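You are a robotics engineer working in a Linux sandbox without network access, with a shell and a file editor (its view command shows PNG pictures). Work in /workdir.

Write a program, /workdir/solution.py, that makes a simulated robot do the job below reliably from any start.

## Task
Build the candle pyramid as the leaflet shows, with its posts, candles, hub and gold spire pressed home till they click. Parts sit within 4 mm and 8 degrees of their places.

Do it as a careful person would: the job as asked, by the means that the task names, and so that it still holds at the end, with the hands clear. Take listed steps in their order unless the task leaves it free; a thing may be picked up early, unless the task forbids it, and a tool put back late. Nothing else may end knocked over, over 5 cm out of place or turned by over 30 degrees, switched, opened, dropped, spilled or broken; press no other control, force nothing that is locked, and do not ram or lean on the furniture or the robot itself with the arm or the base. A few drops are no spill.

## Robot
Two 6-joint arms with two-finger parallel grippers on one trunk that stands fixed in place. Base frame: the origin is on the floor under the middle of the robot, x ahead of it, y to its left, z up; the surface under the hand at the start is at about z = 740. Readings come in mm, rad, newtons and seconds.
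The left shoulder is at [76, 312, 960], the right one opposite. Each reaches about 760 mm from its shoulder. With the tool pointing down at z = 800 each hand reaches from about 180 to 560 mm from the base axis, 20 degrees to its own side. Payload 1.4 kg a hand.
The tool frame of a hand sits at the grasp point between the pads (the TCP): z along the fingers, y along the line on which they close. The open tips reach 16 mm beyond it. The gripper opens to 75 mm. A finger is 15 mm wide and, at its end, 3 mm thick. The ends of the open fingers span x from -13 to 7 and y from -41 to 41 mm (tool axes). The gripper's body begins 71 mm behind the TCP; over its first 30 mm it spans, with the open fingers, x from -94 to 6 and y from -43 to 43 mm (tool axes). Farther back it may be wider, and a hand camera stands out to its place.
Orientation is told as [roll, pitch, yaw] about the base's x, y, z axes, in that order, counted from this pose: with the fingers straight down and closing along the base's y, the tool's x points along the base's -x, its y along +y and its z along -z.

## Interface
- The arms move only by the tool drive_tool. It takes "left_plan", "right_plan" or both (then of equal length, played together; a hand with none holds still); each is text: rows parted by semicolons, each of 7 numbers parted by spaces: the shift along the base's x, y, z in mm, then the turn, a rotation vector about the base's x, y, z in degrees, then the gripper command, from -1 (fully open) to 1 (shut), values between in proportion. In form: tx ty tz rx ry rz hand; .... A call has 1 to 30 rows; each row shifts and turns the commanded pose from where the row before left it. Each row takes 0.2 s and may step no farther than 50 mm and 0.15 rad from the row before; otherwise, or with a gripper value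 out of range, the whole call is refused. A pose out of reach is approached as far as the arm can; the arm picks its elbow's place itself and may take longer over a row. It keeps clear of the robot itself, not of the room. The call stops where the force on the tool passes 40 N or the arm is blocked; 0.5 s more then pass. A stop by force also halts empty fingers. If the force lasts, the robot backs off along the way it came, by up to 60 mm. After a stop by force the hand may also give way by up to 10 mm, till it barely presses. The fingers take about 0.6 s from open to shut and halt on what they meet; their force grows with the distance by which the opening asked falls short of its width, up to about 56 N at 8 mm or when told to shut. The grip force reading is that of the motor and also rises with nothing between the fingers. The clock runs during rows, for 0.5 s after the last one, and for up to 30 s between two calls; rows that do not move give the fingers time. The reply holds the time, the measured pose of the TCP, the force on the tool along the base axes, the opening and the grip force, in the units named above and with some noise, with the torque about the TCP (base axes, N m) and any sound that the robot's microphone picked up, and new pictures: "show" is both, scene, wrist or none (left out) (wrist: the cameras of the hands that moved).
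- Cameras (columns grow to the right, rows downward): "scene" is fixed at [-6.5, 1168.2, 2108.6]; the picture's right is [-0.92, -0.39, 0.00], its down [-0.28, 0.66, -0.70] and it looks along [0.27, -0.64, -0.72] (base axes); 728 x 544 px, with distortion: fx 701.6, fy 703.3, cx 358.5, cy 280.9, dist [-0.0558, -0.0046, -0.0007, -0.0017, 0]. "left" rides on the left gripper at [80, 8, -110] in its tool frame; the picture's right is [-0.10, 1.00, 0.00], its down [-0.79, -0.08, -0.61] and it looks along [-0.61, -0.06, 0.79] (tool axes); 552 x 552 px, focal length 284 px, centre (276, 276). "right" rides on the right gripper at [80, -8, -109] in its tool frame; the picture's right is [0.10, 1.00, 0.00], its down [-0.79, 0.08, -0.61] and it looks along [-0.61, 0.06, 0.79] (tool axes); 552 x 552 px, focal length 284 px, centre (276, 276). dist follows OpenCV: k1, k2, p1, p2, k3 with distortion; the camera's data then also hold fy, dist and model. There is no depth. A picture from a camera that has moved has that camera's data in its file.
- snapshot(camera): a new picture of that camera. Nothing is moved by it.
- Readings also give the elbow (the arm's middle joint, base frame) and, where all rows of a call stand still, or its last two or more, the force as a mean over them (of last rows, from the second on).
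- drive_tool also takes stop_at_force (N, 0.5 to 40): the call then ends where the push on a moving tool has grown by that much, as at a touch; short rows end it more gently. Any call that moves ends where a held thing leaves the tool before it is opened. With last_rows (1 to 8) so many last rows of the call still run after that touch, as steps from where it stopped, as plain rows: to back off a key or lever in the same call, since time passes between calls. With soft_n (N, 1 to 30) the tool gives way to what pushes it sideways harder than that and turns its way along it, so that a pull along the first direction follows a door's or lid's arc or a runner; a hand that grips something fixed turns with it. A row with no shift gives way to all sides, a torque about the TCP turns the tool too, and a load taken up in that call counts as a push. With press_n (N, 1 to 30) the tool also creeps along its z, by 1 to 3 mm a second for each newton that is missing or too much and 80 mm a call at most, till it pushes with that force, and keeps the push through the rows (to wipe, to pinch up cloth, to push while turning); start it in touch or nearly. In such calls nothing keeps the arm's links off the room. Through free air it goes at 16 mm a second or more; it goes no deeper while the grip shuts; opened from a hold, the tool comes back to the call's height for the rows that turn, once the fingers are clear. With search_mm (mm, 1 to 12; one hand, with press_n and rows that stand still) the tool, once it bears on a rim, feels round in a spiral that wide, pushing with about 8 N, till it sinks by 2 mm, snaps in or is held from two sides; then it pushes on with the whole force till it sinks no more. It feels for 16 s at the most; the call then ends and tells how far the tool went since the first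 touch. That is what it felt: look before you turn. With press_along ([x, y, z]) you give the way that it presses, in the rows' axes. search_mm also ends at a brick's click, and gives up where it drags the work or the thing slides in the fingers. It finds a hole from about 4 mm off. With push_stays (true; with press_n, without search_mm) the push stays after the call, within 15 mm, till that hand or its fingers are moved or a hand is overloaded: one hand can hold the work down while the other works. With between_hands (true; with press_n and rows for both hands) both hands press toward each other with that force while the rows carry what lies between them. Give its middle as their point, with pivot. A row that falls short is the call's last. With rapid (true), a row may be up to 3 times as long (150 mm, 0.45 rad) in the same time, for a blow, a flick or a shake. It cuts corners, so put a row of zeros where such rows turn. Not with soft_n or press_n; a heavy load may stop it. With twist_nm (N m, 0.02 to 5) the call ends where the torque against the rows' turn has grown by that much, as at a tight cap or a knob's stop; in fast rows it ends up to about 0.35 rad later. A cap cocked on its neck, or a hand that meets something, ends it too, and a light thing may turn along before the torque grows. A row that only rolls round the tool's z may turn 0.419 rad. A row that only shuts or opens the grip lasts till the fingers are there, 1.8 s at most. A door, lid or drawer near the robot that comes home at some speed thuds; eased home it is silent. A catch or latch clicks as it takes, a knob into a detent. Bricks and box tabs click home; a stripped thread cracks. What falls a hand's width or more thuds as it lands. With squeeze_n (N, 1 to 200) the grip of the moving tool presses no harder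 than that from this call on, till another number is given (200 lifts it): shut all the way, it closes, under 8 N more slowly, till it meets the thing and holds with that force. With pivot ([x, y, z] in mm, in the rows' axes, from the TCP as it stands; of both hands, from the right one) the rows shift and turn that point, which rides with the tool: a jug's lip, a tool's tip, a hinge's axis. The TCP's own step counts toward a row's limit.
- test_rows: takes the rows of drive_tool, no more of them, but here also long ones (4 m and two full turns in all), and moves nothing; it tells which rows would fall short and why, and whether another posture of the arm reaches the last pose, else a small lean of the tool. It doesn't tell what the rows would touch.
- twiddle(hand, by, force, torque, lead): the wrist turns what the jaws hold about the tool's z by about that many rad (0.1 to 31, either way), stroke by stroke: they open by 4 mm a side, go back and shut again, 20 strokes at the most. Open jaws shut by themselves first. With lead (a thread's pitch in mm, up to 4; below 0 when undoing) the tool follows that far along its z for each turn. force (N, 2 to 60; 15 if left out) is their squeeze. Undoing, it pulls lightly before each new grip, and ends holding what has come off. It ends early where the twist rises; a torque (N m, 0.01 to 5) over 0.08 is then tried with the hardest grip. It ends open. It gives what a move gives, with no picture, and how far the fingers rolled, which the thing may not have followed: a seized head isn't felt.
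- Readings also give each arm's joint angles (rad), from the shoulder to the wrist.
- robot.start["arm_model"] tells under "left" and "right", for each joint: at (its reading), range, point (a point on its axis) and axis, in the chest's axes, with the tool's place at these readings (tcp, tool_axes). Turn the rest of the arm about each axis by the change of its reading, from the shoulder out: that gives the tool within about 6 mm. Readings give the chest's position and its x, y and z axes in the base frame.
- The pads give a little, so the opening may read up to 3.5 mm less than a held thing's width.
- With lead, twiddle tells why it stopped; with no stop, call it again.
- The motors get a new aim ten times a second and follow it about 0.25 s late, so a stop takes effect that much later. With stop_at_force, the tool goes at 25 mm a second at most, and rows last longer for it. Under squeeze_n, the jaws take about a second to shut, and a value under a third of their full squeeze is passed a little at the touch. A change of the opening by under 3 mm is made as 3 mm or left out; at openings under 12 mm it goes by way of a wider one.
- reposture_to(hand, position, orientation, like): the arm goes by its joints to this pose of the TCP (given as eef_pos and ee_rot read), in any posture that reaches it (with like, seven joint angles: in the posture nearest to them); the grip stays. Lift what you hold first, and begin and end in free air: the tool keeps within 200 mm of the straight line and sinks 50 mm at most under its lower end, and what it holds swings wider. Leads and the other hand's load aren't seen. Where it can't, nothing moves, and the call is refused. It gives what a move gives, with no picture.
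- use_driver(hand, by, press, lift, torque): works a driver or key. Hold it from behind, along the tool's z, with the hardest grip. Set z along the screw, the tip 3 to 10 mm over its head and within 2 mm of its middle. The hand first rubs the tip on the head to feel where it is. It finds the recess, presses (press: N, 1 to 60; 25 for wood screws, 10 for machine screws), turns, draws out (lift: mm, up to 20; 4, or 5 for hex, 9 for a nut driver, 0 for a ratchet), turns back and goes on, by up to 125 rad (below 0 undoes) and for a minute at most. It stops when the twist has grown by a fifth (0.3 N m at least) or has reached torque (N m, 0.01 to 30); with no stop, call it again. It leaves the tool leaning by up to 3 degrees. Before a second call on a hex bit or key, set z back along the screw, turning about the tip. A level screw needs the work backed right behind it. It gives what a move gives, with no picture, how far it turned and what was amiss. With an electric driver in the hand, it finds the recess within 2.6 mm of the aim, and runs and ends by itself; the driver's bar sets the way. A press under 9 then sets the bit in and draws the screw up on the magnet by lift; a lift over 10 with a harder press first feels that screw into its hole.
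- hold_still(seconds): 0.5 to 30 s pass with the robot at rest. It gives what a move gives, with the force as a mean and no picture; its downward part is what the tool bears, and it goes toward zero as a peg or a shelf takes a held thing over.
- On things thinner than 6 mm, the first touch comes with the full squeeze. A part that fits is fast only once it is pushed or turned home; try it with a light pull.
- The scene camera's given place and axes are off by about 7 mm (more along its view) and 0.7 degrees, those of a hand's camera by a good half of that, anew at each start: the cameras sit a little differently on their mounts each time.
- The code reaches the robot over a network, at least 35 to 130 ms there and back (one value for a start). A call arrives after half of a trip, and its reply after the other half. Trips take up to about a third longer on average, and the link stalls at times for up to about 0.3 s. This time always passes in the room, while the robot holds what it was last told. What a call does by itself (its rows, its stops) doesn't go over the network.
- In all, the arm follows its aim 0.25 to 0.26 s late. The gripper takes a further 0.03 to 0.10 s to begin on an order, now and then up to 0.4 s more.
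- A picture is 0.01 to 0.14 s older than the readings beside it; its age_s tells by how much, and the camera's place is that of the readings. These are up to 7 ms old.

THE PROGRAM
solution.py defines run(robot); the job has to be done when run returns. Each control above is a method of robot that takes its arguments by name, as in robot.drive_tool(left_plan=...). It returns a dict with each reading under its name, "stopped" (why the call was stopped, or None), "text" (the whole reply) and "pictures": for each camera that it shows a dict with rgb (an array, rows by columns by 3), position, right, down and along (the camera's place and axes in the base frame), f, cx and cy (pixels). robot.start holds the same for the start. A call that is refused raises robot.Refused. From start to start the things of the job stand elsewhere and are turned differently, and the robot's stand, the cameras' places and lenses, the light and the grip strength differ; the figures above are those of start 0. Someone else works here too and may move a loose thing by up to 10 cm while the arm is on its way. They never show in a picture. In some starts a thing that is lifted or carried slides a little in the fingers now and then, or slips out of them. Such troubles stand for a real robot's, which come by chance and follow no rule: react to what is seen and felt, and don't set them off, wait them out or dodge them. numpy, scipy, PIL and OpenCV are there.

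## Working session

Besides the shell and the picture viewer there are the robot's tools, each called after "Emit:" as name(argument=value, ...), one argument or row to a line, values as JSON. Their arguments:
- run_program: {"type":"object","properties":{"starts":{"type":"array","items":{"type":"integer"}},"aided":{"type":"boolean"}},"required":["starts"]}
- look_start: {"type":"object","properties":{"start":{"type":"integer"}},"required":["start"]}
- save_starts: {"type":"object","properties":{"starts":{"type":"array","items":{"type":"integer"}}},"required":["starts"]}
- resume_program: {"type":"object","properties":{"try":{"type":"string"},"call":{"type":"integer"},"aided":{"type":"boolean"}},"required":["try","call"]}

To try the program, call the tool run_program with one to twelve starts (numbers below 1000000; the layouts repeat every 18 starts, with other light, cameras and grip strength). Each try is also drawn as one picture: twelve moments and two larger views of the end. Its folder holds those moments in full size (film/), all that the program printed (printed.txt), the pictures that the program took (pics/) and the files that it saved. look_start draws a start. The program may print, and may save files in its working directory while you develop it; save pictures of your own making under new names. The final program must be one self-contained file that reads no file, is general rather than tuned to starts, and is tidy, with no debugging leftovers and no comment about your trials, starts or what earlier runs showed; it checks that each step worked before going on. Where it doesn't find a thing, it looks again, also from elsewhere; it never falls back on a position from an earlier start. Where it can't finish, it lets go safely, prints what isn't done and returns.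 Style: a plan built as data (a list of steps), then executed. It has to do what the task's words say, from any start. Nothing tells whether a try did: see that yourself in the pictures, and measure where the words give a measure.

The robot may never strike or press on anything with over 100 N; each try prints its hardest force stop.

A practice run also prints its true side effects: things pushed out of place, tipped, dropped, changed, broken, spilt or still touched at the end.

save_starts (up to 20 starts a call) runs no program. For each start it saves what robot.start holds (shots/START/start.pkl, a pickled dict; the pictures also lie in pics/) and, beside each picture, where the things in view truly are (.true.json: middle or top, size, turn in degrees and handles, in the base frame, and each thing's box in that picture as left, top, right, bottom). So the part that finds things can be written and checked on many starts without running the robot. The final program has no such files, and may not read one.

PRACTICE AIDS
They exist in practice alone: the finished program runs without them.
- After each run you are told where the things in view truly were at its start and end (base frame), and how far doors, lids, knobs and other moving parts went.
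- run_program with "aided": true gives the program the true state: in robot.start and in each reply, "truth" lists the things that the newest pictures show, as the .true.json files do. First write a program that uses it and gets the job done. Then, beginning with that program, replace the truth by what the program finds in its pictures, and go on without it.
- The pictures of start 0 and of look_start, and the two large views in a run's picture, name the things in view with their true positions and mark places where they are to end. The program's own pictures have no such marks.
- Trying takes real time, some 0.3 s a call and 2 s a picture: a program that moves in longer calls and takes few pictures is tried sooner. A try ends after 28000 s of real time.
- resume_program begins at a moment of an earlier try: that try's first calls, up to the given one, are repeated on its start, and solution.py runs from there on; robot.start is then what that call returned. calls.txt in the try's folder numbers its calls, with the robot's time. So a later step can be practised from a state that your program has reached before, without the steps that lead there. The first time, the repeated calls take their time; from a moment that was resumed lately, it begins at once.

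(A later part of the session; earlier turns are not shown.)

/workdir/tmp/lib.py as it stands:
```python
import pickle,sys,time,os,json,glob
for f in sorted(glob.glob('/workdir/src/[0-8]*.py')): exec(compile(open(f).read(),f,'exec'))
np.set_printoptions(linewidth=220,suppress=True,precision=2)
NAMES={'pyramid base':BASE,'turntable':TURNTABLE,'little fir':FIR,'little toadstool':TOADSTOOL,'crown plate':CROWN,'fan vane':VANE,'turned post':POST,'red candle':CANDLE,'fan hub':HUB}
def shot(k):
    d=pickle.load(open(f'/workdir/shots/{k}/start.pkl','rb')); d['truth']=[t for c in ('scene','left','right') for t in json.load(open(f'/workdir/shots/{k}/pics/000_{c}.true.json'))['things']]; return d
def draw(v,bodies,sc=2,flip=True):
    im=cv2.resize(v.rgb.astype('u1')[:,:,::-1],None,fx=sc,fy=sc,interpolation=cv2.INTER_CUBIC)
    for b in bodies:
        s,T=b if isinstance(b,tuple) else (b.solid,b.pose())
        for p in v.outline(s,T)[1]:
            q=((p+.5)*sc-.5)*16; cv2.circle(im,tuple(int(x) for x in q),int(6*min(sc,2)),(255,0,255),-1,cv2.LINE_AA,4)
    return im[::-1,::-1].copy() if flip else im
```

```bash
cd /workdir && cat tmp/dev.py tmp/zoom.py mk.sh tmp/lg.sh
```

```text
# ======== development harness
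import pickle, time, os, glob, functools, traceback, sys
np.set_printoptions(linewidth=220, suppress=True, precision=2)
LOG = open('out.txt', 'w'); T0 = time.time(); ST = {'calls': 0, 'time': 0, 'depth': 0, 'pic': 0, 'truth': []}
def note(*a): print('%3d %4d %4d' % (ST['calls'], ST['time'], time.time() - T0), ' ' * ST['depth'], *a, file=LOG, flush=True)
def brief(x):
    if isinstance(x, Arm): return x.name
    if isinstance(x, Body): return x.kind.name if x.kind else '?'
    if isinstance(x, Kind): return x.name
    if isinstance(x, Step): return str(x)
    if isinstance(x, np.ndarray) and x.shape == (4, 4):
        z = x[:3, 2]; return '<%.1f %.1f %.1f p%d h%d>' % (*x[:3, 3], np.degrees(np.arccos(min(1, abs(z[2])))), np.degrees(np.arctan2(x[0, 1] * -1, x[1, 1])))
    if isinstance(x, (float, np.floating)): return '%.2f' % x
    if isinstance(x, (int, str, bool, np.bool_)) or x is None: return str(x)
    if isinstance(x, tuple) and len(x) < 7: return '(' + ' '.join(map(brief, x)) + ')'
    return ''
def trace(cls, name, after=None):
    f = getattr(cls, name)
    @functools.wraps(f)
    def g(self, *a, **k):
        if after is None: note(name, *map(brief, a))
        ST['depth'] += 1
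        try: r = f(self, *a, **k)
        finally: ST['depth'] -= 1
        if after: note(name, *after(self, r, *a, **k))
        return r
    setattr(cls, name, g)
class Spy:
    def __init__(s, robot): s.robot, s.start, s.Refused = robot, robot.start, robot.Refused
    def __getattr__(s, n):
        def call(**k):
            r = getattr(s.robot, n)(**k); ST['calls'] += 1; ST['time'] = r.get('time', ST['time'])
            if 'left_eef_pos' in r: ST['last'] = (r['time'], r['left_eef_pos'], r['right_eef_pos'])
            extra = [l for l in r['text'].split('\n') if l and not l.startswith(('time', 'left_', 'right_', 'chest', 'picture')) and 'joints allow' not in l and not l.startswith('stops so far')]
            if extra and n != 'snapshot': note('!!', ' / '.join(extra)[:400])
            if 'truth' in r and r.get('pictures'): ST['truth'] = r['truth']
            return r
        return call
def tip(arm):
    b = arm.load
    return carry(b.pose(), (0, 0, b.solid.skin[:, 2].min())) if b else arm.pose()[:3, 3]
def off(self, arm):
    if not arm.load or 'seat' not in ST or ST['seat'].part is not arm.load: return ''
    return 'OFF %s tilt %.1f' % (ST['seat'].offset(), np.degrees(np.arccos(min(1, arm.load.pose()[2, 2]))))
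TRUE = {'pyramid base': (BASE, 32), 'turntable': (TURNTABLE, 81), 'little fir': (FIR, 27), 'little toadstool': (TOADSTOOL, 20.5), 'turned post': (POST, 63.5), 'red candle': (CANDLE, 35), 'fan hub': (HUB, 16)}
_look = Sight.look
def look(self, arm, *needed):
    pic = self.picture; keep = []
    self.picture = lambda a: keep.append(pic(a)) or keep[-1]
    try: return _look(self, arm, *needed)
    finally:
        del self.picture
        v = keep[0]; self.world.arrange(v); im = cv2.resize(v.rgb.astype('u1')[:, :, ::-1], None, fx=2, fy=2, interpolation=cv2.INTER_CUBIC)
        for b in self.world.parts + arm.fingers:
            for p in v.outline(b.solid, b.pose())[1]: cv2.circle(im, tuple(int(x) for x in ((p + .5) * 2 - .5) * 16), 12, (255, 0, 255), -1, cv2.LINE_AA, 4)
        cv2.imwrite('v%04d.jpg' % ST['calls'], im[::-1, ::-1][330:])
        pickle.dump((v.rgb.astype('u1'), arm.name, v.pose, arm.pose(), arm.gap, [(b.kind.name, b.pose(), self.quality.get(b), b is arm.load) for b in self.world.parts], ST['truth']), open('p%04d.pkl' % ST['calls'], 'wb'))
        q = self.quality; show = list(needed) + [b for b in q if b not in needed and b.kind and (b.kind is BASE or q[b][0] < SURE and q[b][1] > 30)]
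        note('look', arm.name, ' '.join('%s %.2f/%d' % (b.kind.name[:6], *q.get(b, (0, 0))) for b in show), off(self, arm), 'hand %s' % arm.load.local[:3, 3] if arm.load else '')
Sight.look = look
for n in ('reach', 'stroke', 'put_aside', 'aim', 'pick', 'let_go', 'turn_rotor', 'fit', 'align', 'search', 'relay', 'set_down', 'recover', 'survey', 'inspect'):
    if hasattr(Builder, n): trace(Builder, n)
for n in ('enter', 'sink', 'bottom_out'): trace(Seating, n)
_sinit = Seating.__init__
def sinit(self, *a): _sinit(self, *a); ST['seat'] = self; note('seating')
Seating.__init__ = sinit
_tinit = Trouble.__init__
def tinit(self, *a): note('TROUBLE', a[0]); _tinit(self, *a)
Trouble.__init__ = tinit
trace(Builder, 'misfit', lambda s, r, *a: ('%.2f aside %.2f high %.1f deg, clicks %d' % (r[0], r[1], r[2] / DEG, s.world.clicks),))
trace(Builder, 'stroke_plan', lambda s, r, *a: (brief(r),))
trace(Sight, 'best_spin', lambda s, r, *a: ('%.0f' % (r / DEG),))
trace(Moves, 'coax', lambda s, r, arm, *a: ('F', arm.force, off(s, arm)))
trace(Sight, 'locate', lambda s, r, v, b, **k: (b.kind.name, r, brief(b.pose()) if r else ''))
trace(Sight, 'mend', lambda s, r, v, b: (b.kind.name, s.quality.get(b), brief(b.pose())))
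trace(Moves, 'travel', lambda s, r, arm, T: (arm.name, brief(T), gap_between(T, arm.pose())[:3], 'q3 %.2f' % arm.angles[2]))
trace(Moves, 'line', lambda s, r, arm, *T, **k: (brief(T[-1]), 'err', gap_between(T[-1], arm.pose())[:3], 'F', arm.force, off(s, arm)))
trace(Moves, 'push', lambda s, r, arm, f, *a: (f, 'F', arm.force, 'gap', arm.gap, off(s, arm)))
trace(Moves, 'grip', lambda s, r, arm, o: (brief(o), 'gap', arm.gap, 'F', arm.force))
class Pack(pickle.Pickler):
    def persistent_id(s, o):
        if isinstance(o, (Kind, Solid, Step)): return next(i for i, x in enumerate(shared()) if x is o)
        if isinstance(o, Spy): return 'robot'
        if isinstance(o, type) and o.__name__ in CLASSES: return o.__name__
class Unpack(pickle.Unpickler):
    def persistent_load(s, i): return s.robot if i == 'robot' else globals()[i] if isinstance(i, str) else shared()[i]
CLASSES = 'Builder World Arm Body Sight Moves'.split()
def shared():
    kinds = [BASE, POST_RACK, VANE_RACK, TURNTABLE, FIR, TOADSTOOL, POST, CANDLE, CROWN, HUB, VANE, SPIRE]
    return kinds + [k.solid for k in kinds] + FINGERS + [PALM] + PLAN
def key(last): return '%.1f_%s' % (last[0], '_'.join('%.0f' % x for x in (*last[1], *last[2])))
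def checkpoint(b, index):
    a = b.active; b.moves.send(a, [a.command])
    with open('ck_%s.pkl' % key(ST['last']), 'wb') as f: Pack(f).dump((b, index, ST['calls']))
    note('CHECKPOINT before step', index, 'call', ST['calls'], 'real %d s' % (time.time() - T0))
def begin(robot):
    robot = Spy(robot); st = robot.start
    if st.get('time', 0) > 1:
        now = np.r_[st['time'], st['left_eef_pos'], st['right_eef_pos']]
        far = lambda f: np.abs(np.float64(os.path.basename(f)[3:-4].split('_')) - now).max()
        f = min(sorted(glob.glob('/workdir/runs/*/ck_*.pkl'), reverse=True), key=far); note('resume', f, now); assert far(f) < 4, now
        u = Unpack(open(f, 'rb')); u.robot = robot; b, index, ST['calls'] = u.load(); w = b.world
        if not hasattr(w, 'clicks'):
            w.clicks = sum(bool(p.seat) and p.kind.click for p in w.kit); index += index >= 5
            for p in w.kit:
                if p.seat and PLAN.index(p.seat) >= 5: p.seat = PLAN[PLAN.index(p.seat) + 1]
            for p, (_, T) in zip(w.all(VANE), RACKS[VANE_RACK]): p.local = T
        return b, index
    return Builder(robot), -1
def run(robot):
    b, first = begin(robot); first = max(first, 0)
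    try:
        for i in range(first, min(len(PLAN), first + STEPS)):
            note('=== STEP', i, PLAN[i])
            if carry_out(b, PLAN[i]): note('GAVE UP'); print('GAVE UP at', i); break
            checkpoint(b, i + 1)
    except Exception:
        note(traceback.format_exc()); print(traceback.format_exc()[-300:])
# zoom.py out scale half kindname file.pkl ... : zoomed crops round the foot of the held (or named) part, without and with the model
exec(open('/workdir/tmp/lib.py').read())
out, sc, half, name = sys.argv[1], int(sys.argv[2]), int(sys.argv[3]), sys.argv[4]
KINDS = {k.name: k for k in (BASE, POST_RACK, VANE_RACK, TURNTABLE, FIR, TOADSTOOL, POST, CANDLE, CROWN, HUB, VANE, SPIRE)}
cols = []
for f in sys.argv[5:]:
    rgb, arm, cam, tool, gap, parts, truth = pickle.load(open(f, 'rb'))
    v = View(dict(rgb=rgb, f=283.8, cx=276, cy=276, position=cam[:3, 3], right=cam[:3, 0], down=cam[:3, 1], along=cam[:3, 2]))
    sol = [(KINDS[n].solid, T) for n, T, q, l in parts] + [(fi, tool @ at(0, s * gap / 2, 0)) for s, fi in zip((1, -1), FINGERS)]
    v.arrange(sol)
    n, T, q, l = min((p for p in parts if p[0] == name), key=lambda p: np.linalg.norm(p[1][:3, 3] - tool[:3, 3]))
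    c = v.project(carry(T, (0, 0, 3)))[0].astype(int).clip(half, 551 - half)
    ims = [draw(v, b, sc, False)[(c[1] - half) * sc:(c[1] + half) * sc, (c[0] - half) * sc:(c[0] + half) * sc][::-1, ::-1].copy() for b in ([], sol)]
    cv2.putText(ims[0], f[-9:-4], (4, 16), 0, .55, (0, 255, 255), 1, cv2.LINE_AA); cols.append(np.vstack(ims))
cv2.imwrite(out, np.hstack(cols))
#!/bin/bash
# mk.sh N : development build that does N steps
cd /workdir; cat src/*.py tmp/dev.py > solution.py; echo "STEPS = ${1:-99}" >> solution.py; python -m py_compile solution.py; rm -rf __pycache__
#!/bin/bash
# lg.sh run from to : the log between two call numbers
awk -v a=$2 -v b=$3 '$1+0>=a && $1+0<=b {$2="";$3=""; print}' /workdir/runs/$1/out.txt | sed -e 's/  */ /g' -e 's/\[ /[/g' -e 's/np.float64//' | cut -c1-${4:-150}
```

```bash
cd /workdir && tmp/lg.sh 023_start3 376 470 190; ls runs/023_start3 | head -50
```

```text
376 === STEP 14 fit the vane
376 fit fit the vane
376 misfit 486.91 aside -171.74 high 174.1 deg, clicks 7
376 aim fit the vane
376 turn_rotor -3.79 0.21
376 stroke_plan (0.40 right <-2.7 4.7 21.7 p37 h-59> hub hub -1.15)
376 stroke right <-2.7 4.7 21.7 p37 h-59> hub hub -1.15
376 reach right hub <-2.7 4.7 21.7 p37 h-59> 71.00
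377 travel right <453.8 -25.0 979.4 p37 h65> [0.32 -0.74 0.19] q3 1.34
378 look right hub 0.82/154 base 0.89/30
379 line <454.1 -24.9 948.3 p36 h65> err [0.3 2.03 1.99] F [0.6 0.2 0.2]
380 look right hub 0.83/136 base 0.85/46
381 line <453.8 -24.7 934.4 p36 h65> err [-0.62 -0.13 0.3 ] F [0.3 -0.8 0.4]
382 grip 0.00 gap 56.9 F [0. -0.47 1.71]
383 line <450.8 -18.6 933.9 p37 h0> err [-0.87 -1.14 0.03] F [-1.77 -2.16 -0.86]
384 push 0.0 F [-0.4 -1.3 -1.2] gap 56.9
385 grip 64.40 gap 64.0 F [-0.81 -1.06 -0.79]
386 line <450.3 -20.2 979.7 p36 h0> err [-0.26 -0.27 -3.56] F [-1.9 -3.2 -1.2]
387 best_spin 0
387 look right hub 0.81/152 base 0.86/35
387 stroke_plan (0.45 right <-5.4 -0.9 21.7 p37 h10> hub hub -1.16)
387 stroke right <-5.4 -0.9 21.7 p37 h10> hub hub -1.16
387 reach right hub <-5.4 -0.9 21.7 p37 h10> 71.00
388 travel right <454.5 -25.3 979.8 p37 h70> [-0.14 -0.13 -0.46] q3 1.27
389 look right hub 0.82/162 base 0.87/41
390 line <454.1 -25.4 948.8 p36 h70> err [2.19 0.73 3.39] F [-0.1 0.2 0.3]
391 look right hub 0.81/147 base 0.87/48
392 line <454.0 -25.4 934.8 p36 h70> err [0.01 -0.96 -1.63] F [0.5 0.2 0.5]
393 grip 0.00 gap 56.2 F [0.13 0.33 1.73]
394 line <448.8 -20.1 932.4 p36 h3> err [0.11 -1.67 -0.77] F [-1.82 -2.23 -0.33]
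395 push 0.0 F [-0.4 -0.6 -1. ] gap 56.2
396 grip 63.70 gap 63.2 F [-0.96 -0.71 -0.44]
397 line <448.9 -22.4 980.1 p36 h4> err [-0.5 -0.21 0.62] F [-0.6 -0.8 -1.3]
398 best_spin 0
398 look right hub 0.81/157 base 0.83/33
398 pick right vane <-1.4 0.0 19.5 p44 h0>
398 reach right vane <-1.4 0.0 19.5 p44 h0> 24.00
399 travel right <338.0 -407.2 828.9 p41 h0> [1.12 -0.92 1.52] q3 2.66
400 look right vane 0.45/48 base 0.76/28
401 line <338.0 -407.1 797.8 p41 h0> err [-1.85 0.07 -3.41] F [1. -0.3 1. ]
402 mend vane ((0.49014371721662425), 26) <337.8 -407.1 762.5 p12 h-2>
402 look right vane 0.49/26 base 0.74/20
403 line <340.6 -408.2 781.8 p31 h-2> err [0.66 -0.32 0.38] F [-0.9 0.6 0.5]
404 grip 0.00 gap 9.8 F [-1.48 0.62 0.61]
405 line <342.6 -409.0 820.6 p32 h-2> err [-8.15 2.08 -5.66] F [-0.8 -0.2 -3.6]
406 locate vane rack False
406 mend vane rack ((0.04486247393943153), 90) <342.7 -384.0 740.0 p0 h0>
406 mend vane ((0.1382813877852608), 31) <329.3 -405.1 795.4 p14 h-2>
406 TROUBLE the vane does not show where it should
406 look right vane 0.14/31 base 0.54/31 vane r 0.04/90 vane 0.13/62 vane 0.08/65 vane 0.11/67 vane 0.16/65 vane 0.17/58 hand [14.64 0.93 13.92]
406 recover vane
407 push 0.0 F [0.3 0.3 -2.2] gap 9.8
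408 grip 30 gap 29.8 F [0.55 -0.08 -0.36]
409 line <333.4 -407.7 864.3 p29 h-2> err [-0.25 0.79 1.85] F [0.5 0.1 -0.4]
410 travel right <247.3 -363.3 941.1 p17 h-21> [-2.63 -0.27 1.34] q3 2.29
411 look right base 0.85/51 vane 0.10/39
411 locate vane True <358.1 -412.9 740.0 p0 h0>
411 search
411 fit fit the vane
411 misfit 513.14 aside -172.43 high 55.6 deg, clicks 7
411 aim fit the vane
411 turn_rotor 2.51 0.21
411 pick right vane <-1.4 0.0 19.5 p44 h0>
411 reach right vane <-1.4 0.0 19.5 p44 h0> 24.00
412 travel right <338.6 -268.1 828.6 p41 h-1> [-7.45 2.03 -0.37] q3 2.76
413 mend vane ((0.4697713274957634), 46) <334.6 -271.0 763.3 p16 h0>
413 look right vane 0.47/46 base 0.74/68 vane 0.13/48 vane 0.16/64
414 line <338.7 -270.9 796.4 p27 h0> err [-1.76 1.19 -1.39] F [0.6 1.5 0.2]
415 look right vane 0.53/41 base 0.75/69 vane 0.08/46 vane 0.15/61
416 line <337.1 -271.3 783.3 p27 h0> err [-0.87 -0.01 -0.6 ] F [0. 0.6 0.3]
417 grip 0.00 gap 9.5 F [-0.61 0.05 2.76]
418 line <336.2 -271.0 821.0 p27 h0> err [0.37 0.04 -1.17] F [-0.4 0.1 -1.5]
419 look right vane 0.50/32 base 0.81/74 vane 0.06/69 vane 0.17/70 hand [10.61 0.21 13.18]
419 seating
420 travel right <468.5 -8.0 994.7 p42 h53> [-5.77 -3.03 3.29] q3 1.39
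421 look right vane 0.62/31 hub 0.85/171 OFF [-7.68 -0.13 44.55] tilt 2.8 hand [10.77 0.08 11.49]
421 enter 16.50 -1 11
423 look right vane 0.62/32 hub 0.83/172 base 0.84/11 OFF [-1.45 -0.23 25.46] tilt 2.1 hand [10.9 0.08 11. ]
424 line <468.1 -7.9 965.7 p43 h53> err [1.97 1.93 4.48] F [0.6 -0.5 1.6] OFF [1.71 0.12 17.57] tilt 1.3
426 best_spin 0
426 look right vane 0.67/34 hub 0.84/163 OFF [-0.41 0.34 22.42] tilt 2.0 hand [11.05 0.1 10.54]
427 line <468.6 -6.1 965.4 p43 h52> err [1.77 1.57 4.69] F [0.9 -0.3 1.8] OFF [2.43 0.58 17.77] tilt 1.2
429 best_spin 0
429 look right vane 0.61/30 hub 0.83/167 base 0.91/10 OFF [-1.4 -0.51 18.97] tilt 2.4 hand [11.33 0.08 9.99]
430 line <468.7 -7.0 965.2 p42 h52> err [2.2 2.26 4.28] F [1. -0.4 3. ] OFF [2.23 -0.01 17.35] tilt 1.5
432 best_spin 0
432 look right vane 0.62/34 hub 0.83/172 OFF [0.01 -0.2 21.03] tilt 2.1 hand [11.51 0.09 9.54]
433 line <469.4 -5.6 965.0 p42 h51> err [2.83 2.06 5.47] F [-0.3 1. 2.6] OFF [4.06 -0.2 18.54] tilt 1.3
435 best_spin 0
435 look right vane 0.62/38 hub 0.84/160 OFF [-0.6 -0.44 19.21] tilt 2.7 hand [11.66 0.08 9.3 ]
437 look right vane 0.60/39 hub 0.83/170 OFF [1.11 0.7 19.54] tilt 2.4 hand [11.73 0.05 9.09]
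438 line <470.1 -3.4 964.7 p42 h51> err [1.93 2.21 5.6 ] F [-0.2 -0.6 3.2] OFF [4.36 1.37 18.67] tilt 1.8
440 best_spin 0
440 look right vane 0.62/35 hub 0.83/168 OFF [-0.64 0.84 19.92] tilt 2.4 hand [11.86 -0.03 8.81]
441 !! heard: pop, pop, pop
441 line <469.2 -3.7 964.6 p42 h51> err [2.62 2.31 5.9 ] F [0.3 -0.3 4.8] OFF [3.37 1.22 18.95] tilt 1.5
442 !! heard: snap, snap, snap
443 best_spin 0
443 look right vane 0.59/31 hub 0.83/164 OFF [-1.56 -0.61 19.28] tilt 2.8 hand [11.98 -0.02 8.5 ]
444 line <469.9 -4.6 964.3 p42 h51> err [1.72 1.15 5.55] F [-0.4 -0.7 3.9] OFF [0.84 -0.67 18.61] tilt 2.3
446 best_spin 0
446 look right vane 0.60/36 hub 0.83/165 OFF [-0.49 0.22 19.86] tilt 3.3 hand [11.94 -0.07 8.32]
447 line <470.4 -3.4 964.2 p42 h51> err [2.14 1.46 6.06] F [0. -0.6 5.2] OFF [2.51 0.13 19.11] tilt 2.6
449 best_spin 0
449 look right vane 0.61/31 hub 0.83/163 base 0.90/10 OFF [-1.8 -1.66 19.1 ] tilt 2.9 hand [12.01 -0.1 8.11]
450 !! heard: pop, pop
450 line <472.2 -4.4 963.8 p42 h50> err [1. 0.44 5.6 ] F [-1. -0.7 5.7] OFF [-0.55 -1.91 18.68] tilt 2.6
451 !! heard: pop
452 best_spin 0
452 look right vane 0.59/39 hub 0.84/163 OFF [-0.56 -0.01 20.02] tilt 3.5 hand [11.99 -0.03 7.93]
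454 look right vane 0.62/41 hub 0.82/166 OFF [-0.45 0.92 20.02] tilt 3.0 hand [12.11 -0. 7.77]
455 line <472.4 -1.5 963.6 p42 h50> err [1.23 0.84 6.18] F [-0.9 0. 6.3] OFF [1.49 0.84 19.21] tilt 2.2
457 best_spin 0
457 look right vane 0.60/39 hub 0.84/165 base 0.84/11 OFF [-3.05 0.55 20.52] tilt 3.8 hand [12.25 -0.05 7.73]
458 line <470.4 -3.5 963.7 p41 h50> err [1.98 1.51 6.88] F [-0.4 0.1 6.1] OFF [-0.23 0.69 19.93] tilt 3.1
460 best_spin 0
460 look right vane 0.63/33 hub 0.84/170 OFF [-0.57 -1.37 20.14] tilt 3.6 hand [12.29 -0.08 7.57]
461 line <474.6 -3.4 963.5 p41 h49> err [1.1 1.03 6.19] F [-1.2 -0.6 6.6] OFF [1.23 -1.13 19.24] tilt 3.1
463 best_spin 0
463 look right vane 0.62/40 hub 0.84/165 OFF [1.71 -0.82 20.33] tilt 3.4 hand [12.35 -0.03 7.52]
465 look right vane 0.62/41 hub 0.84/167 OFF [1.67 -0.37 20.08] tilt 3.8 hand [12.4 -0.02 7.45]
466 line <476.5 -1.1 963.4 p41 h48> err [0.4 1.4 6.4] F [0.1 -1.2 6. ] OFF [3. 0.5 19.47] tilt 3.4
468 best_spin 0
468 look right vane 0.63/40 hub 0.84/161 OFF [0.68 -1.87 20.08] tilt 3.4 hand [12.41 -0.02 7.31]
470 look right vane 0.53/37 hub 0.83/170 base 0.90/11 OFF [-0.78 -0.12 19.84] tilt 3.9 hand [12.36 0.05 7.26]
calls.txt
film
film.png
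out.txt
p0378.pkl
p0380.pkl
p0387.pkl
p0389.pkl
p0391.pkl
p0398.pkl
p0400.pkl
p0402.pkl
p0406.pkl
p0411.pkl
p0413.pkl
p0415.pkl
p0419.pkl
p0421.pkl
p0423.pkl
p0426.pkl
p0429.pkl
p0432.pkl
p0435.pkl
p0437.pkl
p0440.pkl
p0443.pkl
p0446.pkl
p0449.pkl
p0452.pkl
p0454.pkl
p0457.pkl
p0460.pkl
p0463.pkl
p0465.pkl
p0468.pkl
p0470.pkl
p0473.pkl
p0476.pkl
p0479.pkl
p0482.pkl
p0484.pkl
p0487.pkl
p0490.pkl
p0492.pkl
p0494.pkl
p0499.pkl
p0501.pkl
p0504.pkl
p0507.pkl
p0509.pkl
```

```bash
cd /workdir && cat tmp/lib.py tmp/vfit.py; ls runs/023_start3/p04[0-4]*.pkl
```

```text
import pickle,sys,time,os,json,glob
for f in sorted(glob.glob('/workdir/src/[0-8]*.py')): exec(compile(open(f).read(),f,'exec'))
np.set_printoptions(linewidth=220,suppress=True,precision=2)
NAMES={'pyramid base':BASE,'turntable':TURNTABLE,'little fir':FIR,'little toadstool':TOADSTOOL,'crown plate':CROWN,'fan vane':VANE,'turned post':POST,'red candle':CANDLE,'fan hub':HUB}
def shot(k):
    d=pickle.load(open(f'/workdir/shots/{k}/start.pkl','rb')); d['truth']=[t for c in ('scene','left','right') for t in json.load(open(f'/workdir/shots/{k}/pics/000_{c}.true.json'))['things']]; return d
def draw(v,bodies,sc=2,flip=True):
    im=cv2.resize(v.rgb.astype('u1')[:,:,::-1],None,fx=sc,fy=sc,interpolation=cv2.INTER_CUBIC)
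    for b in bodies:
        s,T=b if isinstance(b,tuple) else (b.solid,b.pose())
        for p in v.outline(s,T)[1]:
            q=((p+.5)*sc-.5)*16; cv2.circle(im,tuple(int(x) for x in q),int(6*min(sc,2)),(255,0,255),-1,cv2.LINE_AA,4)
    return im[::-1,::-1].copy() if flip else im
exec(open('/workdir/tmp/lib.py').read())
from scipy.optimize import least_squares
KINDS = {k.name: k for k in (BASE, POST_RACK, VANE_RACK, TURNTABLE, FIR, TOADSTOOL, POST, CANDLE, CROWN, HUB, VANE, SPIRE)}
def line(self, a, b):
    a, b = np.asarray(a, float), np.asarray(b, float); self.points += [a + (b - a) * (k + .5) / 10 for k in range(10)]; self.tangents += [unit(b - a)] * 10
Solid.line = line
P0 = dict(x0=-5, x1=16.7, hw=4.9, h=15.6, tl=10, tw=2.2, td=16.5, bx0=16, by0=6, bx1=74.6, by1=21.2, bx2=86, by2=12.3, bt=.9, bz=9.9, ba=34, bp=0)
SIG = dict(x0=.01, x1=3, hw=.15, h=2, tl=1, tw=.5, td=2, bx0=.5, by0=2, bx1=4, by1=3, bx2=4, by2=3, bt=.5, bz=2, ba=4, bp=4)
def make(p, done=True):
    blade = [(p['bx0'], -p['by0']), (p['bx1'], -p['by1']), (p['bx2'], -p['by2']), (p['bx2'], p['by2']), (p['bx1'], p['by1']), (p['bx0'], p['by0'])]
    s = Solid().block(MAPLE, (p['x0'], p['x1']), (-p['hw'], p['hw']), (0, p['h'])).block(MAPLE, (p['x0'], p['x0'] + p['tl']), (-p['tw'], p['tw']), (-p['td'], 0))
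    s.prism(MAPLE, blade, -p['bt'], p['bt'], pose((0, 0, p['bz']), turn((0, -p['bp'] * DEG, 0)) @ turn((p['ba'] * DEG, 0, 0))))
    return s.done(30) if done else np.array(s.points)
data = []
R = '/workdir/runs/'
def add(f, mode):
    rgb, arm, cam, tool, gap, parts, truth = pickle.load(open(R + f, 'rb'))
    v = View(dict(rgb=rgb, f=283.8, cx=276, cy=276, position=cam[:3, 3], right=cam[:3, 0], down=cam[:3, 1], along=cam[:3, 2]))
    others = [(KINDS[n].solid, T) for n, T, q, l in parts if n != 'vane'] + [(fi, tool @ at(0, s * gap / 2, 0)) for s, fi in zip((1, -1), FINGERS)]
    vanes = [T for n, T, q, l in parts if l] or [T for n, T, q, l in parts if n == 'vane']; hub = [T for n, T, q, l in parts if n == 'hub'][0]
    T = min(vanes, key=lambda T: np.linalg.norm(T[:3, 3] - hub[:3, 3])) @ at(-4.2, 0, 0); sig = np.r_[1.5, 1, 1, [1.5 * DEG] * 3]
    if mode == 'side':
        t2 = pickle.load(open(R + '020_start3/p0399.pkl', 'rb'))[3]; others += [(fi, t2 @ at(0, s * 4.5, 0)) for s, fi in zip((1, -1), FINGERS)]
    if mode.startswith('seat'):
        seats = [hub @ at(0, 0, 0, k * 60 * DEG) @ at(20, 0, HUB_TOP) for k in range(6)]
        T = min(seats, key=lambda S: np.linalg.norm(S[:3, 3] - T[:3, 3])) if mode == 'seat' else seats[int(mode[4])]; sig = np.r_[.3, .3, .3, 1 * DEG, 1.5 * DEG, 2 * DEG]
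    data.append([v, others, T, sig, np.zeros(6), f])
for f in ('020_start3/p0401', '020_start3/p0404'): add(f + '.pkl', 'side')
for f in ('020_start3/p0399', '017_start3/p0398', '017_start3/p0400', '017_start0/p0404', '017_start0/p0406', '017_start0/p0532', '017_start9/p0394'):
    if os.path.exists(R + f + '.pkl'): add(f + '.pkl', 'hand')
for f in ('017_start3/p0456', '017_start3/p0462', '017_start0/p0459', '017_start0/p0465', '017_start0/p0520', '017_start9/p0449'): add(f + '.pkl', 'seat')
p = dict(P0); keys = list(P0)
for it, width in enumerate((3, 2, 1.3, 1, .8)):
    s = make(p); obs = []
    for v, others, T, sig, d, f in data:
        Tn = T @ nudge(d); v.arrange(others + [(s, Tn)]); v.balance()
        pts, px, nr, mat = v.outline(s, Tn); idx = cKDTree(carry(Tn, s.points)).query(pts)[1]
        o, sc = v.edge_scores(px, nr, mat, 6); found, trust = pick_edges(o, sc, np.zeros(len(px)), np.full(len(px), width))
        obs.append((idx, px + nr * found[:, None], nr, np.sqrt(trust)))
    def res(x):
        q = dict(zip(keys, x)); pts = make(q, False); r = [(x[:len(keys)] - [P0[k] for k in keys]) / [SIG[k] for k in keys]]
        for i, ((v, _, T, sig, _, _), (idx, tg, nr, w)) in enumerate(zip(data, obs)):
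            d = x[len(keys) + 6 * i:][:6]; r += [d / sig, ((v.project(carry(T @ nudge(d), pts[idx]))[0] - tg) * nr).sum(1) * w / .6]
        return np.concatenate(r)
    x = least_squares(res, np.r_[[p[k] for k in keys], np.concatenate([d[4] for d in data])], loss='soft_l1', max_nfev=6, x_scale='jac').x
    p = dict(zip(keys, x))
    for i, d in enumerate(data): d[4] = x[len(keys) + 6 * i:][:6]
    print({k: round(float(v), 2) for k, v in p.items()})
for d, o in zip(data, obs): print(d[5], d[4][:3], d[4][3:] / DEG, '%.2f' % (o[3] ** 2).mean())
ims = []
for v, others, T, sig, d, f in data[:4] + data[-4:]:
    Tn = T @ nudge(d); v.arrange(others + [(s, Tn)]); c = v.project(carry(Tn, (15, 0, 3)))[0].astype(int).clip(55, 496); sc = 4
    ims.append(draw(v, [(s, Tn)], sc, False)[(c[1] - 55) * sc:(c[1] + 55) * sc, (c[0] - 55) * sc:(c[0] + 55) * sc][::-1, ::-1])
cv2.imwrite('/workdir/tmp/a.png', np.vstack([np.hstack(ims[:4]), np.hstack(ims[4:])]))
runs/023_start3/p0400.pkl
runs/023_start3/p0402.pkl
runs/023_start3/p0406.pkl
runs/023_start3/p0411.pkl
runs/023_start3/p0413.pkl
runs/023_start3/p0415.pkl
runs/023_start3/p0419.pkl
runs/023_start3/p0421.pkl
runs/023_start3/p0423.pkl
runs/023_start3/p0426.pkl
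runs/023_start3/p0429.pkl
runs/023_start3/p0432.pkl
runs/023_start3/p0435.pkl
runs/023_start3/p0437.pkl
runs/023_start3/p0440.pkl
runs/023_start3/p0443.pkl
runs/023_start3/p0446.pkl
runs/023_start3/p0449.pkl
```

```bash
cd /workdir && R=runs/023_start3; python tmp/zoom.py tmp/a.png 5 42 vane $R/p0400.pkl $R/p0402.pkl $R/p0421.pkl $R/p0446.pkl && echo ok
```

```text
ok
```

View /workdir/tmp/a.png

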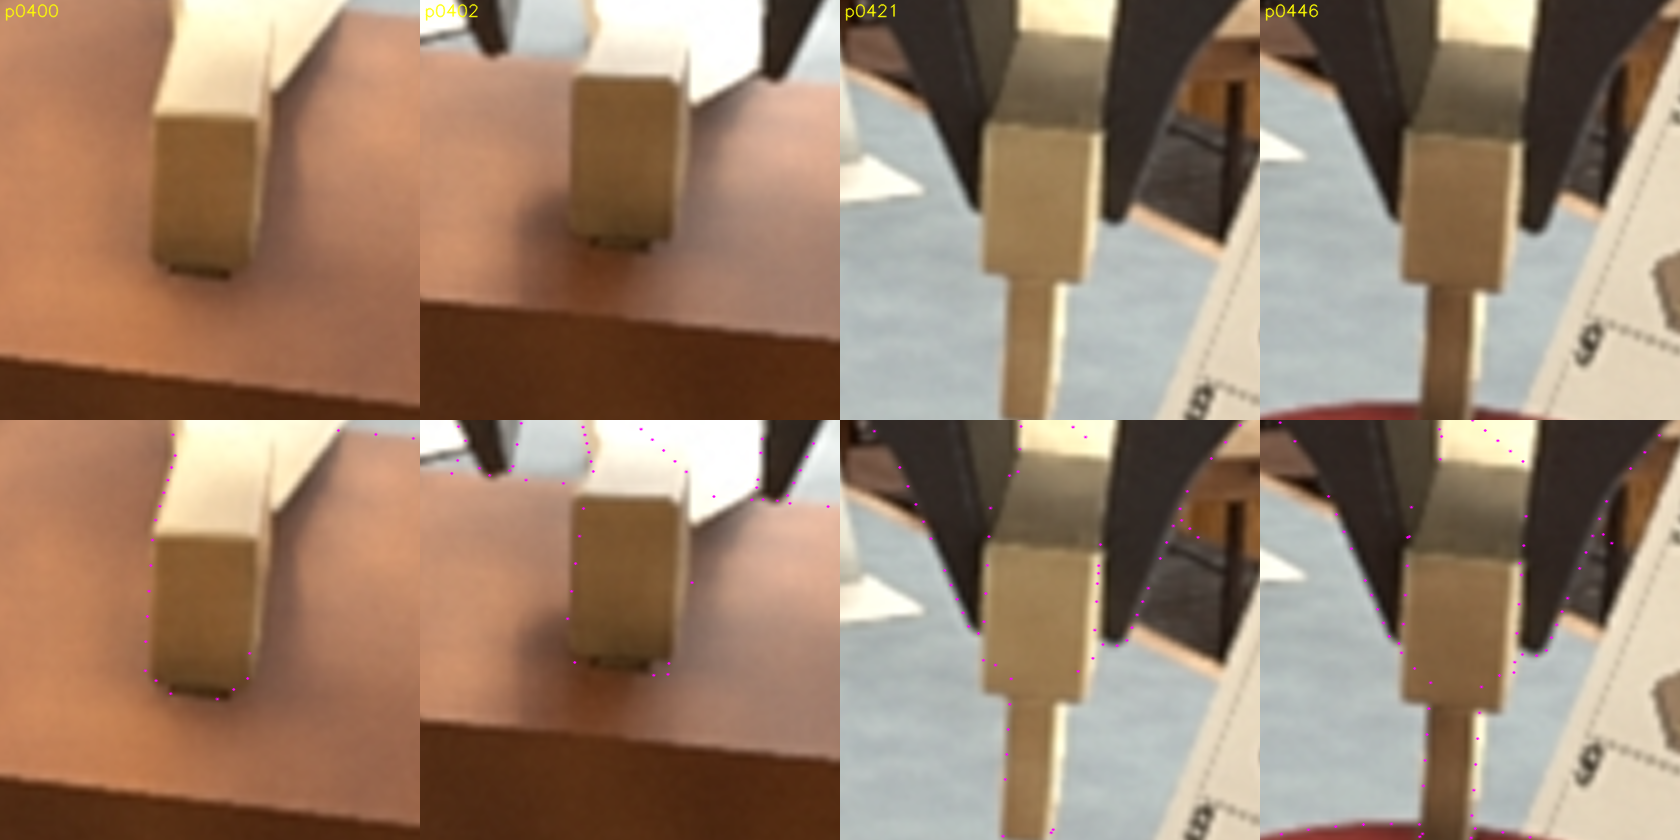

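```bash
cd /workdir && R=runs/023_start3; python tmp/zoom.py tmp/a.png 3 85 vane $R/p0400.pkl $R/p0419.pkl $R/p0446.pkl && echo ok
```

```text
ok
```

View /workdir/tmp/a.png

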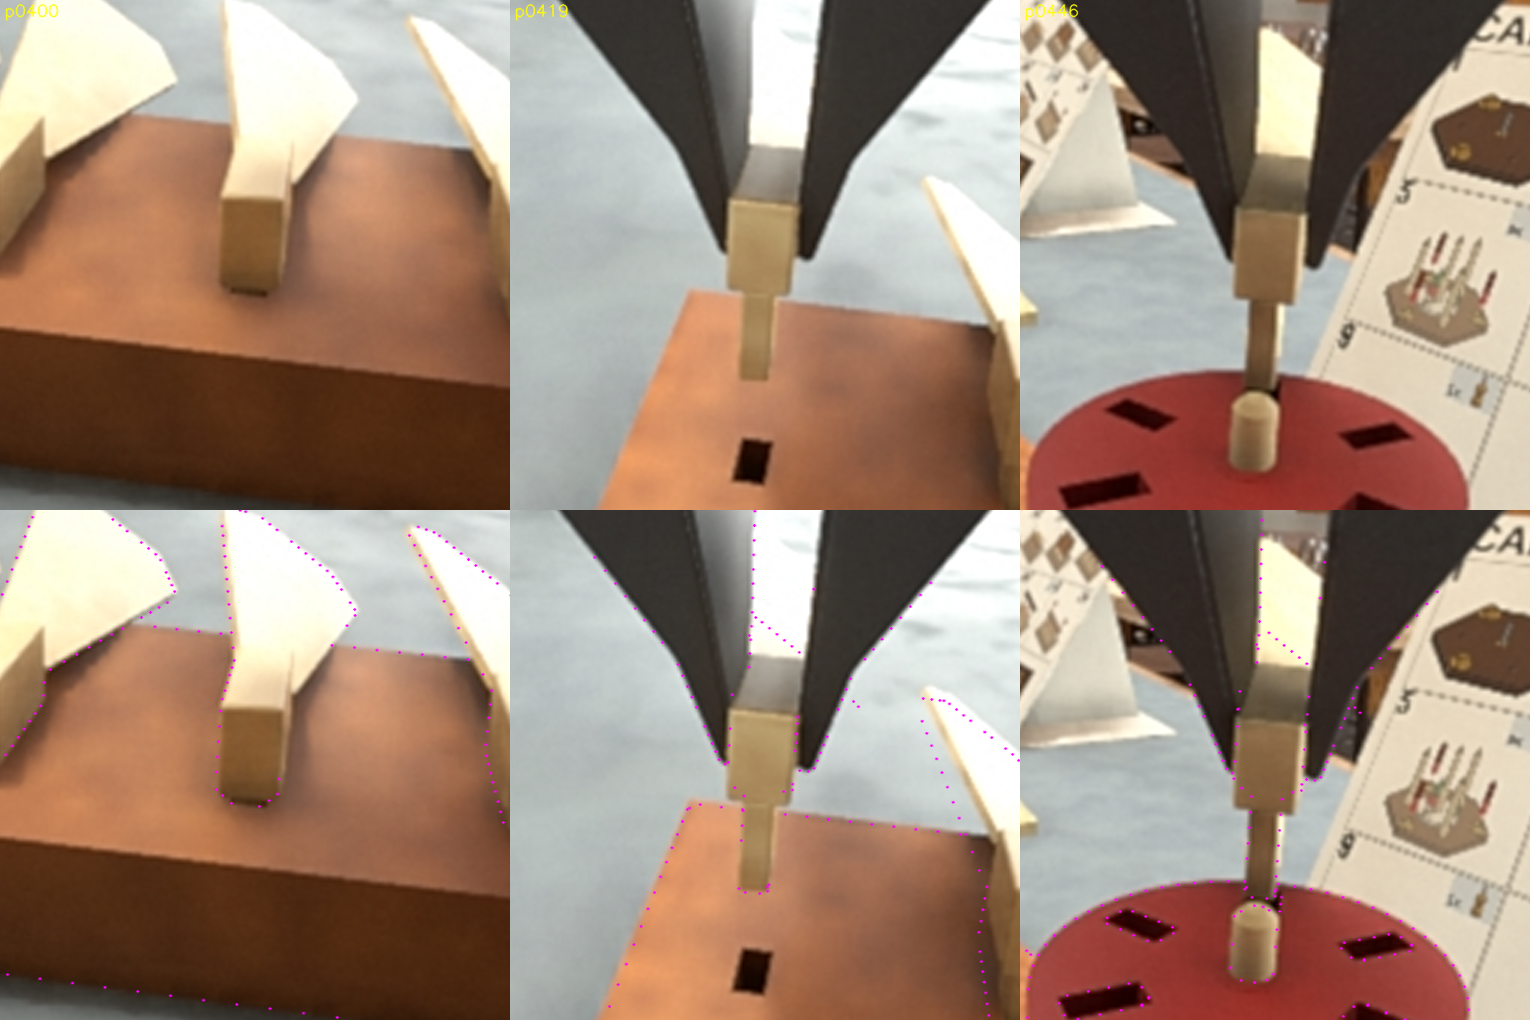

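```bash
cd /workdir && tmp/lg.sh 017_start3 376 470 170 | grep -v best_spin | head -110
```

```text
376 CHECKPOINT before step 13 call 376 real 1547 s
376 === STEP 13 fit the vane
376 fit fit the vane
376 turn_rotor -3.06
376 stroke_plan (0.84 right <-4.8 5.7 21.0 p44 h-50> hub -1.57)
376 take right hub <-4.8 5.7 21.0 p44 h-50>
377 travel right <454.2 -27.3 979.4 p44 h75> [0.47 -0.65 0.72] q3 1.41
378 look right hub 0.80/152 base 0.85/40
379 line <454.4 -27.0 947.8 p43 h75> err [0.75 0.48 1.42] F [-1.2 0. 1.5]
380 look right hub 0.70/140 base 0.80/50
381 line <454.2 -27.1 933.8 p43 h75> err [-1.06 1.84 0.86] F [-0.5 0.1 0.1]
383 grip 0.00 gap 56.2 F [-0.61 -0.81 1.64]
385 line <450.1 -17.3 934.8 p43 h-14> err [-1.36 -2.37 -0.47] F [-1.6 -2.3 -0.2]
386 push 0.0 F [-1.4 -0.8 -0.2] gap 56.2
387 grip 63.70 gap 64.1 F [-0.13 -0.42 -0.32]
388 line <449.1 -20.3 979.8 p43 h-13> err [-0.92 -1.31 -0.68] F [-0.3 -0.8 -0.8]
389 look right hub 0.67/160 base 0.84/24
389 pick right vane <-4.4 0.0 19.5 p44 h0>
389 take right vane <-4.4 0.0 19.5 p44 h0>
390 travel right <338.6 -406.9 828.9 p42 h0> [2.49 -1.51 2.47] q3 2.67
391 look right vane 0.46/56 base 0.81/25
392 line <338.6 -406.9 798.0 p42 h0> err [-2.16 -0.96 -3.73] F [0.8 0.1 1.7]
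393 mend vane ((0.38380473604528353), 46) <342.3 -407.4 764.3 p2 h0>
393 look right vane 0.38/46 base 0.72/20
394 line <338.5 -406.9 783.9 p42 h0> err [-0.54 0.41 -2.83] F [-0.2 -0.4 0.7]
396 grip 0.00 gap 9.0 F [0. -0.03 1.39]
397 line <338.2 -406.6 823.1 p42 h0> err [0.66 0.01 1.33] F [-0.8 0.3 -1.4]
398 look right vane 0.53/37 base 0.75/29 hand [9.74 0.39 16.75]
398 seating
399 travel right <468.1 -11.4 997.3 p43 h36> [-4.65 -1.34 6.38] q3 1.44
400 look right vane 0.60/34 hub 0.85/175 OFF [-5.48 3.01 47.98] tilt 1.1 hand [10.1 0.28 16.82]
400 enter 18 11
402 look right vane 0.66/37 hub 0.83/165 base 0.86/17 OFF [-2.1 -2.76 27.45] tilt 0.9 hand [10.28 0.3 16.79]
404 look right vane 0.62/32 hub 0.83/164 base 0.83/21 OFF [-1.59 -1.32 25.61] tilt 0.2 hand [10.31 0.37 16.9 ]
406 look right vane 0.67/35 hub 0.82/154 base 0.84/31 OFF [-1.95 0.7 21.33] tilt 0.1 hand [10.35 0.39 16.97]
407 line <466.4 -11.1 968.4 p43 h37> err [1.75 1.46 4.34] F [-0.4 -0.1 2.2] OFF [0.83 0.91 16.9 ] tilt 0.9
408 coax F [0.9 0.3 3. ] OFF [2.31 0.33 17.08] tilt 1.5
410 look right vane 0.52/39 hub 0.82/155 base 0.85/30 OFF [-1.84 -1.39 20.81] tilt 0.4 hand [10.43 0.36 17.08]
412 look right vane 0.56/38 hub 0.81/158 base 0.84/29 OFF [-1.7 -0.09 19.74] tilt 0.2 hand [10.44 0.37 17.14]
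413 line <466.4 -12.0 968.5 p43 h37> err [1.81 1.4 4.34] F [0.6 0.2 1.7] OFF [1.04 0.03 16.89] tilt 0.9
414 coax F [0.2 -0.9 4.2] OFF [2.98 -0.87 16.64] tilt 1.6
416 look right vane 0.63/35 hub 0.82/163 base 0.85/29 OFF [-0.49 -1.24 21.39] tilt 0.5 hand [10.5 0.36 17.13]
418 look right vane 0.56/42 hub 0.83/160 base 0.85/28 OFF [-0.2 1.19 21.73] tilt 0.1 hand [10.53 0.32 17.17]
420 look right vane 0.60/39 hub 0.81/155 base 0.85/27 OFF [0.24 0.36 20.63] tilt 0.3 hand [10.51 0.32 17.19]
421 line <467.6 -10.5 968.6 p43 h38> err [2.31 1.81 4.3 ] F [0.3 1. 2. ] OFF [3.8 0.49 16.88] tilt 1.2
422 coax F [-1. -0.2 3.7] OFF [5.61 -0.38 17.06] tilt 1.8
424 look right vane 0.62/34 hub 0.82/150 base 0.84/30 OFF [-1.13 -0.57 20.85] tilt 0.3 hand [10.45 0.4 17.21]
425 line <467.1 -12.0 968.6 p43 h37> err [1.89 1.57 4.21] F [-0.5 -0.5 1.3] OFF [1.77 -0.41 16.76] tilt 0.9
426 coax F [0. 0.4 3.2] OFF [3.36 -0.48 17.04] tilt 1.3
428 look right vane 0.58/34 hub 0.81/157 base 0.85/29 OFF [-1.76 -0.52 21.48] tilt 0.1 hand [10.41 0.43 17.24]
429 line <466.4 -12.3 968.6 p43 h37> err [2.68 1.96 4.48] F [1.2 -0.1 2.2] OFF [2.09 -0.47 17.05] tilt 0.9
430 coax F [-0.8 -0.8 3.3] OFF [3.19 -0.74 16.93] tilt 1.2
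432 look right vane 0.65/37 hub 0.82/164 base 0.85/29 OFF [-0.43 1.39 20.35] tilt 0.3 hand [10.47 0.38 17.29]
433 line <466.5 -9.8 968.7 p42 h37> err [2.49 1.97 4.11] F [0.3 -0.5 3.2] OFF [3.3 1.55 16.67] tilt 0.7
434 coax F [0. -0.1 3.6] OFF [4.99 1.31 16.65] tilt 1.2
436 look right vane 0.60/41 hub 0.82/154 base 0.85/27 OFF [1.15 -1.47 20.69] tilt 0.1 hand [10.56 0.34 17.26]
438 look right vane 0.61/36 hub 0.83/155 base 0.85/25 OFF [0.67 -0.98 20.85] tilt 0.2 hand [10.61 0.33 17.24]
439 line <468.8 -11.1 968.7 p43 h37> err [2.69 2.07 3.79] F [-0.2 -0.7 3.5] OFF [4.69 -0.85 16.36] tilt 0.8
440 coax F [0.7 -1.1 3.5] OFF [6.16 -1.08 16.64] tilt 1.2
442 look right vane 0.60/38 hub 0.82/153 base 0.85/34 OFF [-4.17 1.2 19.19] tilt 0.3 hand [10.53 0.4 17.21]
444 look right vane 0.56/38 hub 0.83/157 base 0.85/31 OFF [-3.13 -0.25 20.32] tilt 0.3 hand [10.56 0.38 17.26]
445 line <465.3 -13.1 968.7 p43 h37> err [2.3 2.26 3.92] F [-0.7 -0.6 1.6] OFF [0.61 0.25 16.49] tilt 0.8
446 coax F [-0.3 0.1 3.4] OFF [1.62 -0.04 16.77] tilt 1.1
448 look right vane 0.60/44 hub 0.82/156 base 0.84/26 OFF [0.67 0.19 20.81] tilt 0.4 hand [10.6 0.34 17.25]
449 line <467.9 -10.2 968.7 p43 h37> err [2.79 2.36 4. ] F [0.1 -0.3 2. ] OFF [4.86 0.53 16.56] tilt 0.5
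450 coax F [-0.9 0.2 1.2] OFF [5.1 0.27 13.84] tilt 0.9
451 line <470.9 -8.1 954.6 p44 h37> err [1.49 1.4 1.29] F [0.7 0.4 3. ] OFF [7.39 0.57 -0.17] tilt 1.2
451 bottom_out
452 push 3 F [-0.9 0.3 5.5] gap 9.0 OFF [7.17 0.1 -1.17] tilt 1.1
452 let_go right hub
453 push 0.0 F [-0.9 -0.1 2.9] gap 9.0
454 grip 16.50 gap 17.0 F [-0.42 -0.12 0.58]
455 line <473.3 -7.0 1001.3 p44 h37> err [0.15 -0.22 -5. ] F [0.1 -0.3 0.3]
456 look right vane 0.55/46
456 misfit 6.08 mm 1.6 deg
456 TROUBLE the vane does not sit
456 recover vane
457 push 0.0 F [0.1 0.8 0.7] gap 17.0
458 line <473.8 -6.5 1045.5 p44 h37> err [-0.04 -0.8 -2.65] F [0.4 -0.8 0.1]
459 travel right <396.9 -49.1 941.0 p17 h35> [0.9 0.69 4.47] q3 1.36
460 look right base 0.69/189
460 search
460 fit fit the vane
460 turn_rotor -3.03
460 pick right vane <-4.4 0.0 19.5 p44 h0>
460 take right vane <-4.4 0.0 19.5 p44 h0>
461 travel right <472.3 -7.6 1000.0 p44 h38> [0.14 -0.64 -0.71] q3 1.44
462 look right vane 0.50/53
463 line <472.3 -8.3 968.9 p45 h37> err [1.98 -0.23 1.19] F [0.6 0.2 0.3]
464 look right vane 0.49/45 base 0.88/10
465 line <472.3 -8.3 955.0 p44 h37> err [-0.19 0.44 0.83] F [-0.6 0.2 1. ]
466 grip 0.00 gap 9.2 F [0.4 0.24 1.11]
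467 line <472.2 -7.7 995.7 p45 h37> err [-0.27 -0.68 -9.48] F [-1.1 -0.1 -1.8]
468 mend vane ((0.40521050290034755), 32) <474.8 -5.4 965.6 p0 h38>
468 look right vane 0.41/32 hub 0.04/162 hand [11.06 0.82 17.21]
468 seating
469 travel right <468.3 -12.1 998.4 p44 h37> [1.74 3.32 -5.78] q3 1.48
470 mend vane ((0.34989302449698695), 33) <473.5 -6.0 972.6 p0 h37>
470 mend hub ((0.038944515609328045), 164) <455.2 -21.3 912.9 p0 h37>
470 TROUBLE the hub does not show where it should
470 look right vane 0.35/33 hub 0.04/164 OFF [3.71 1.32 36.25] tilt 0.7 hand [11.07 0.82 17.13]
470 recover hub
```

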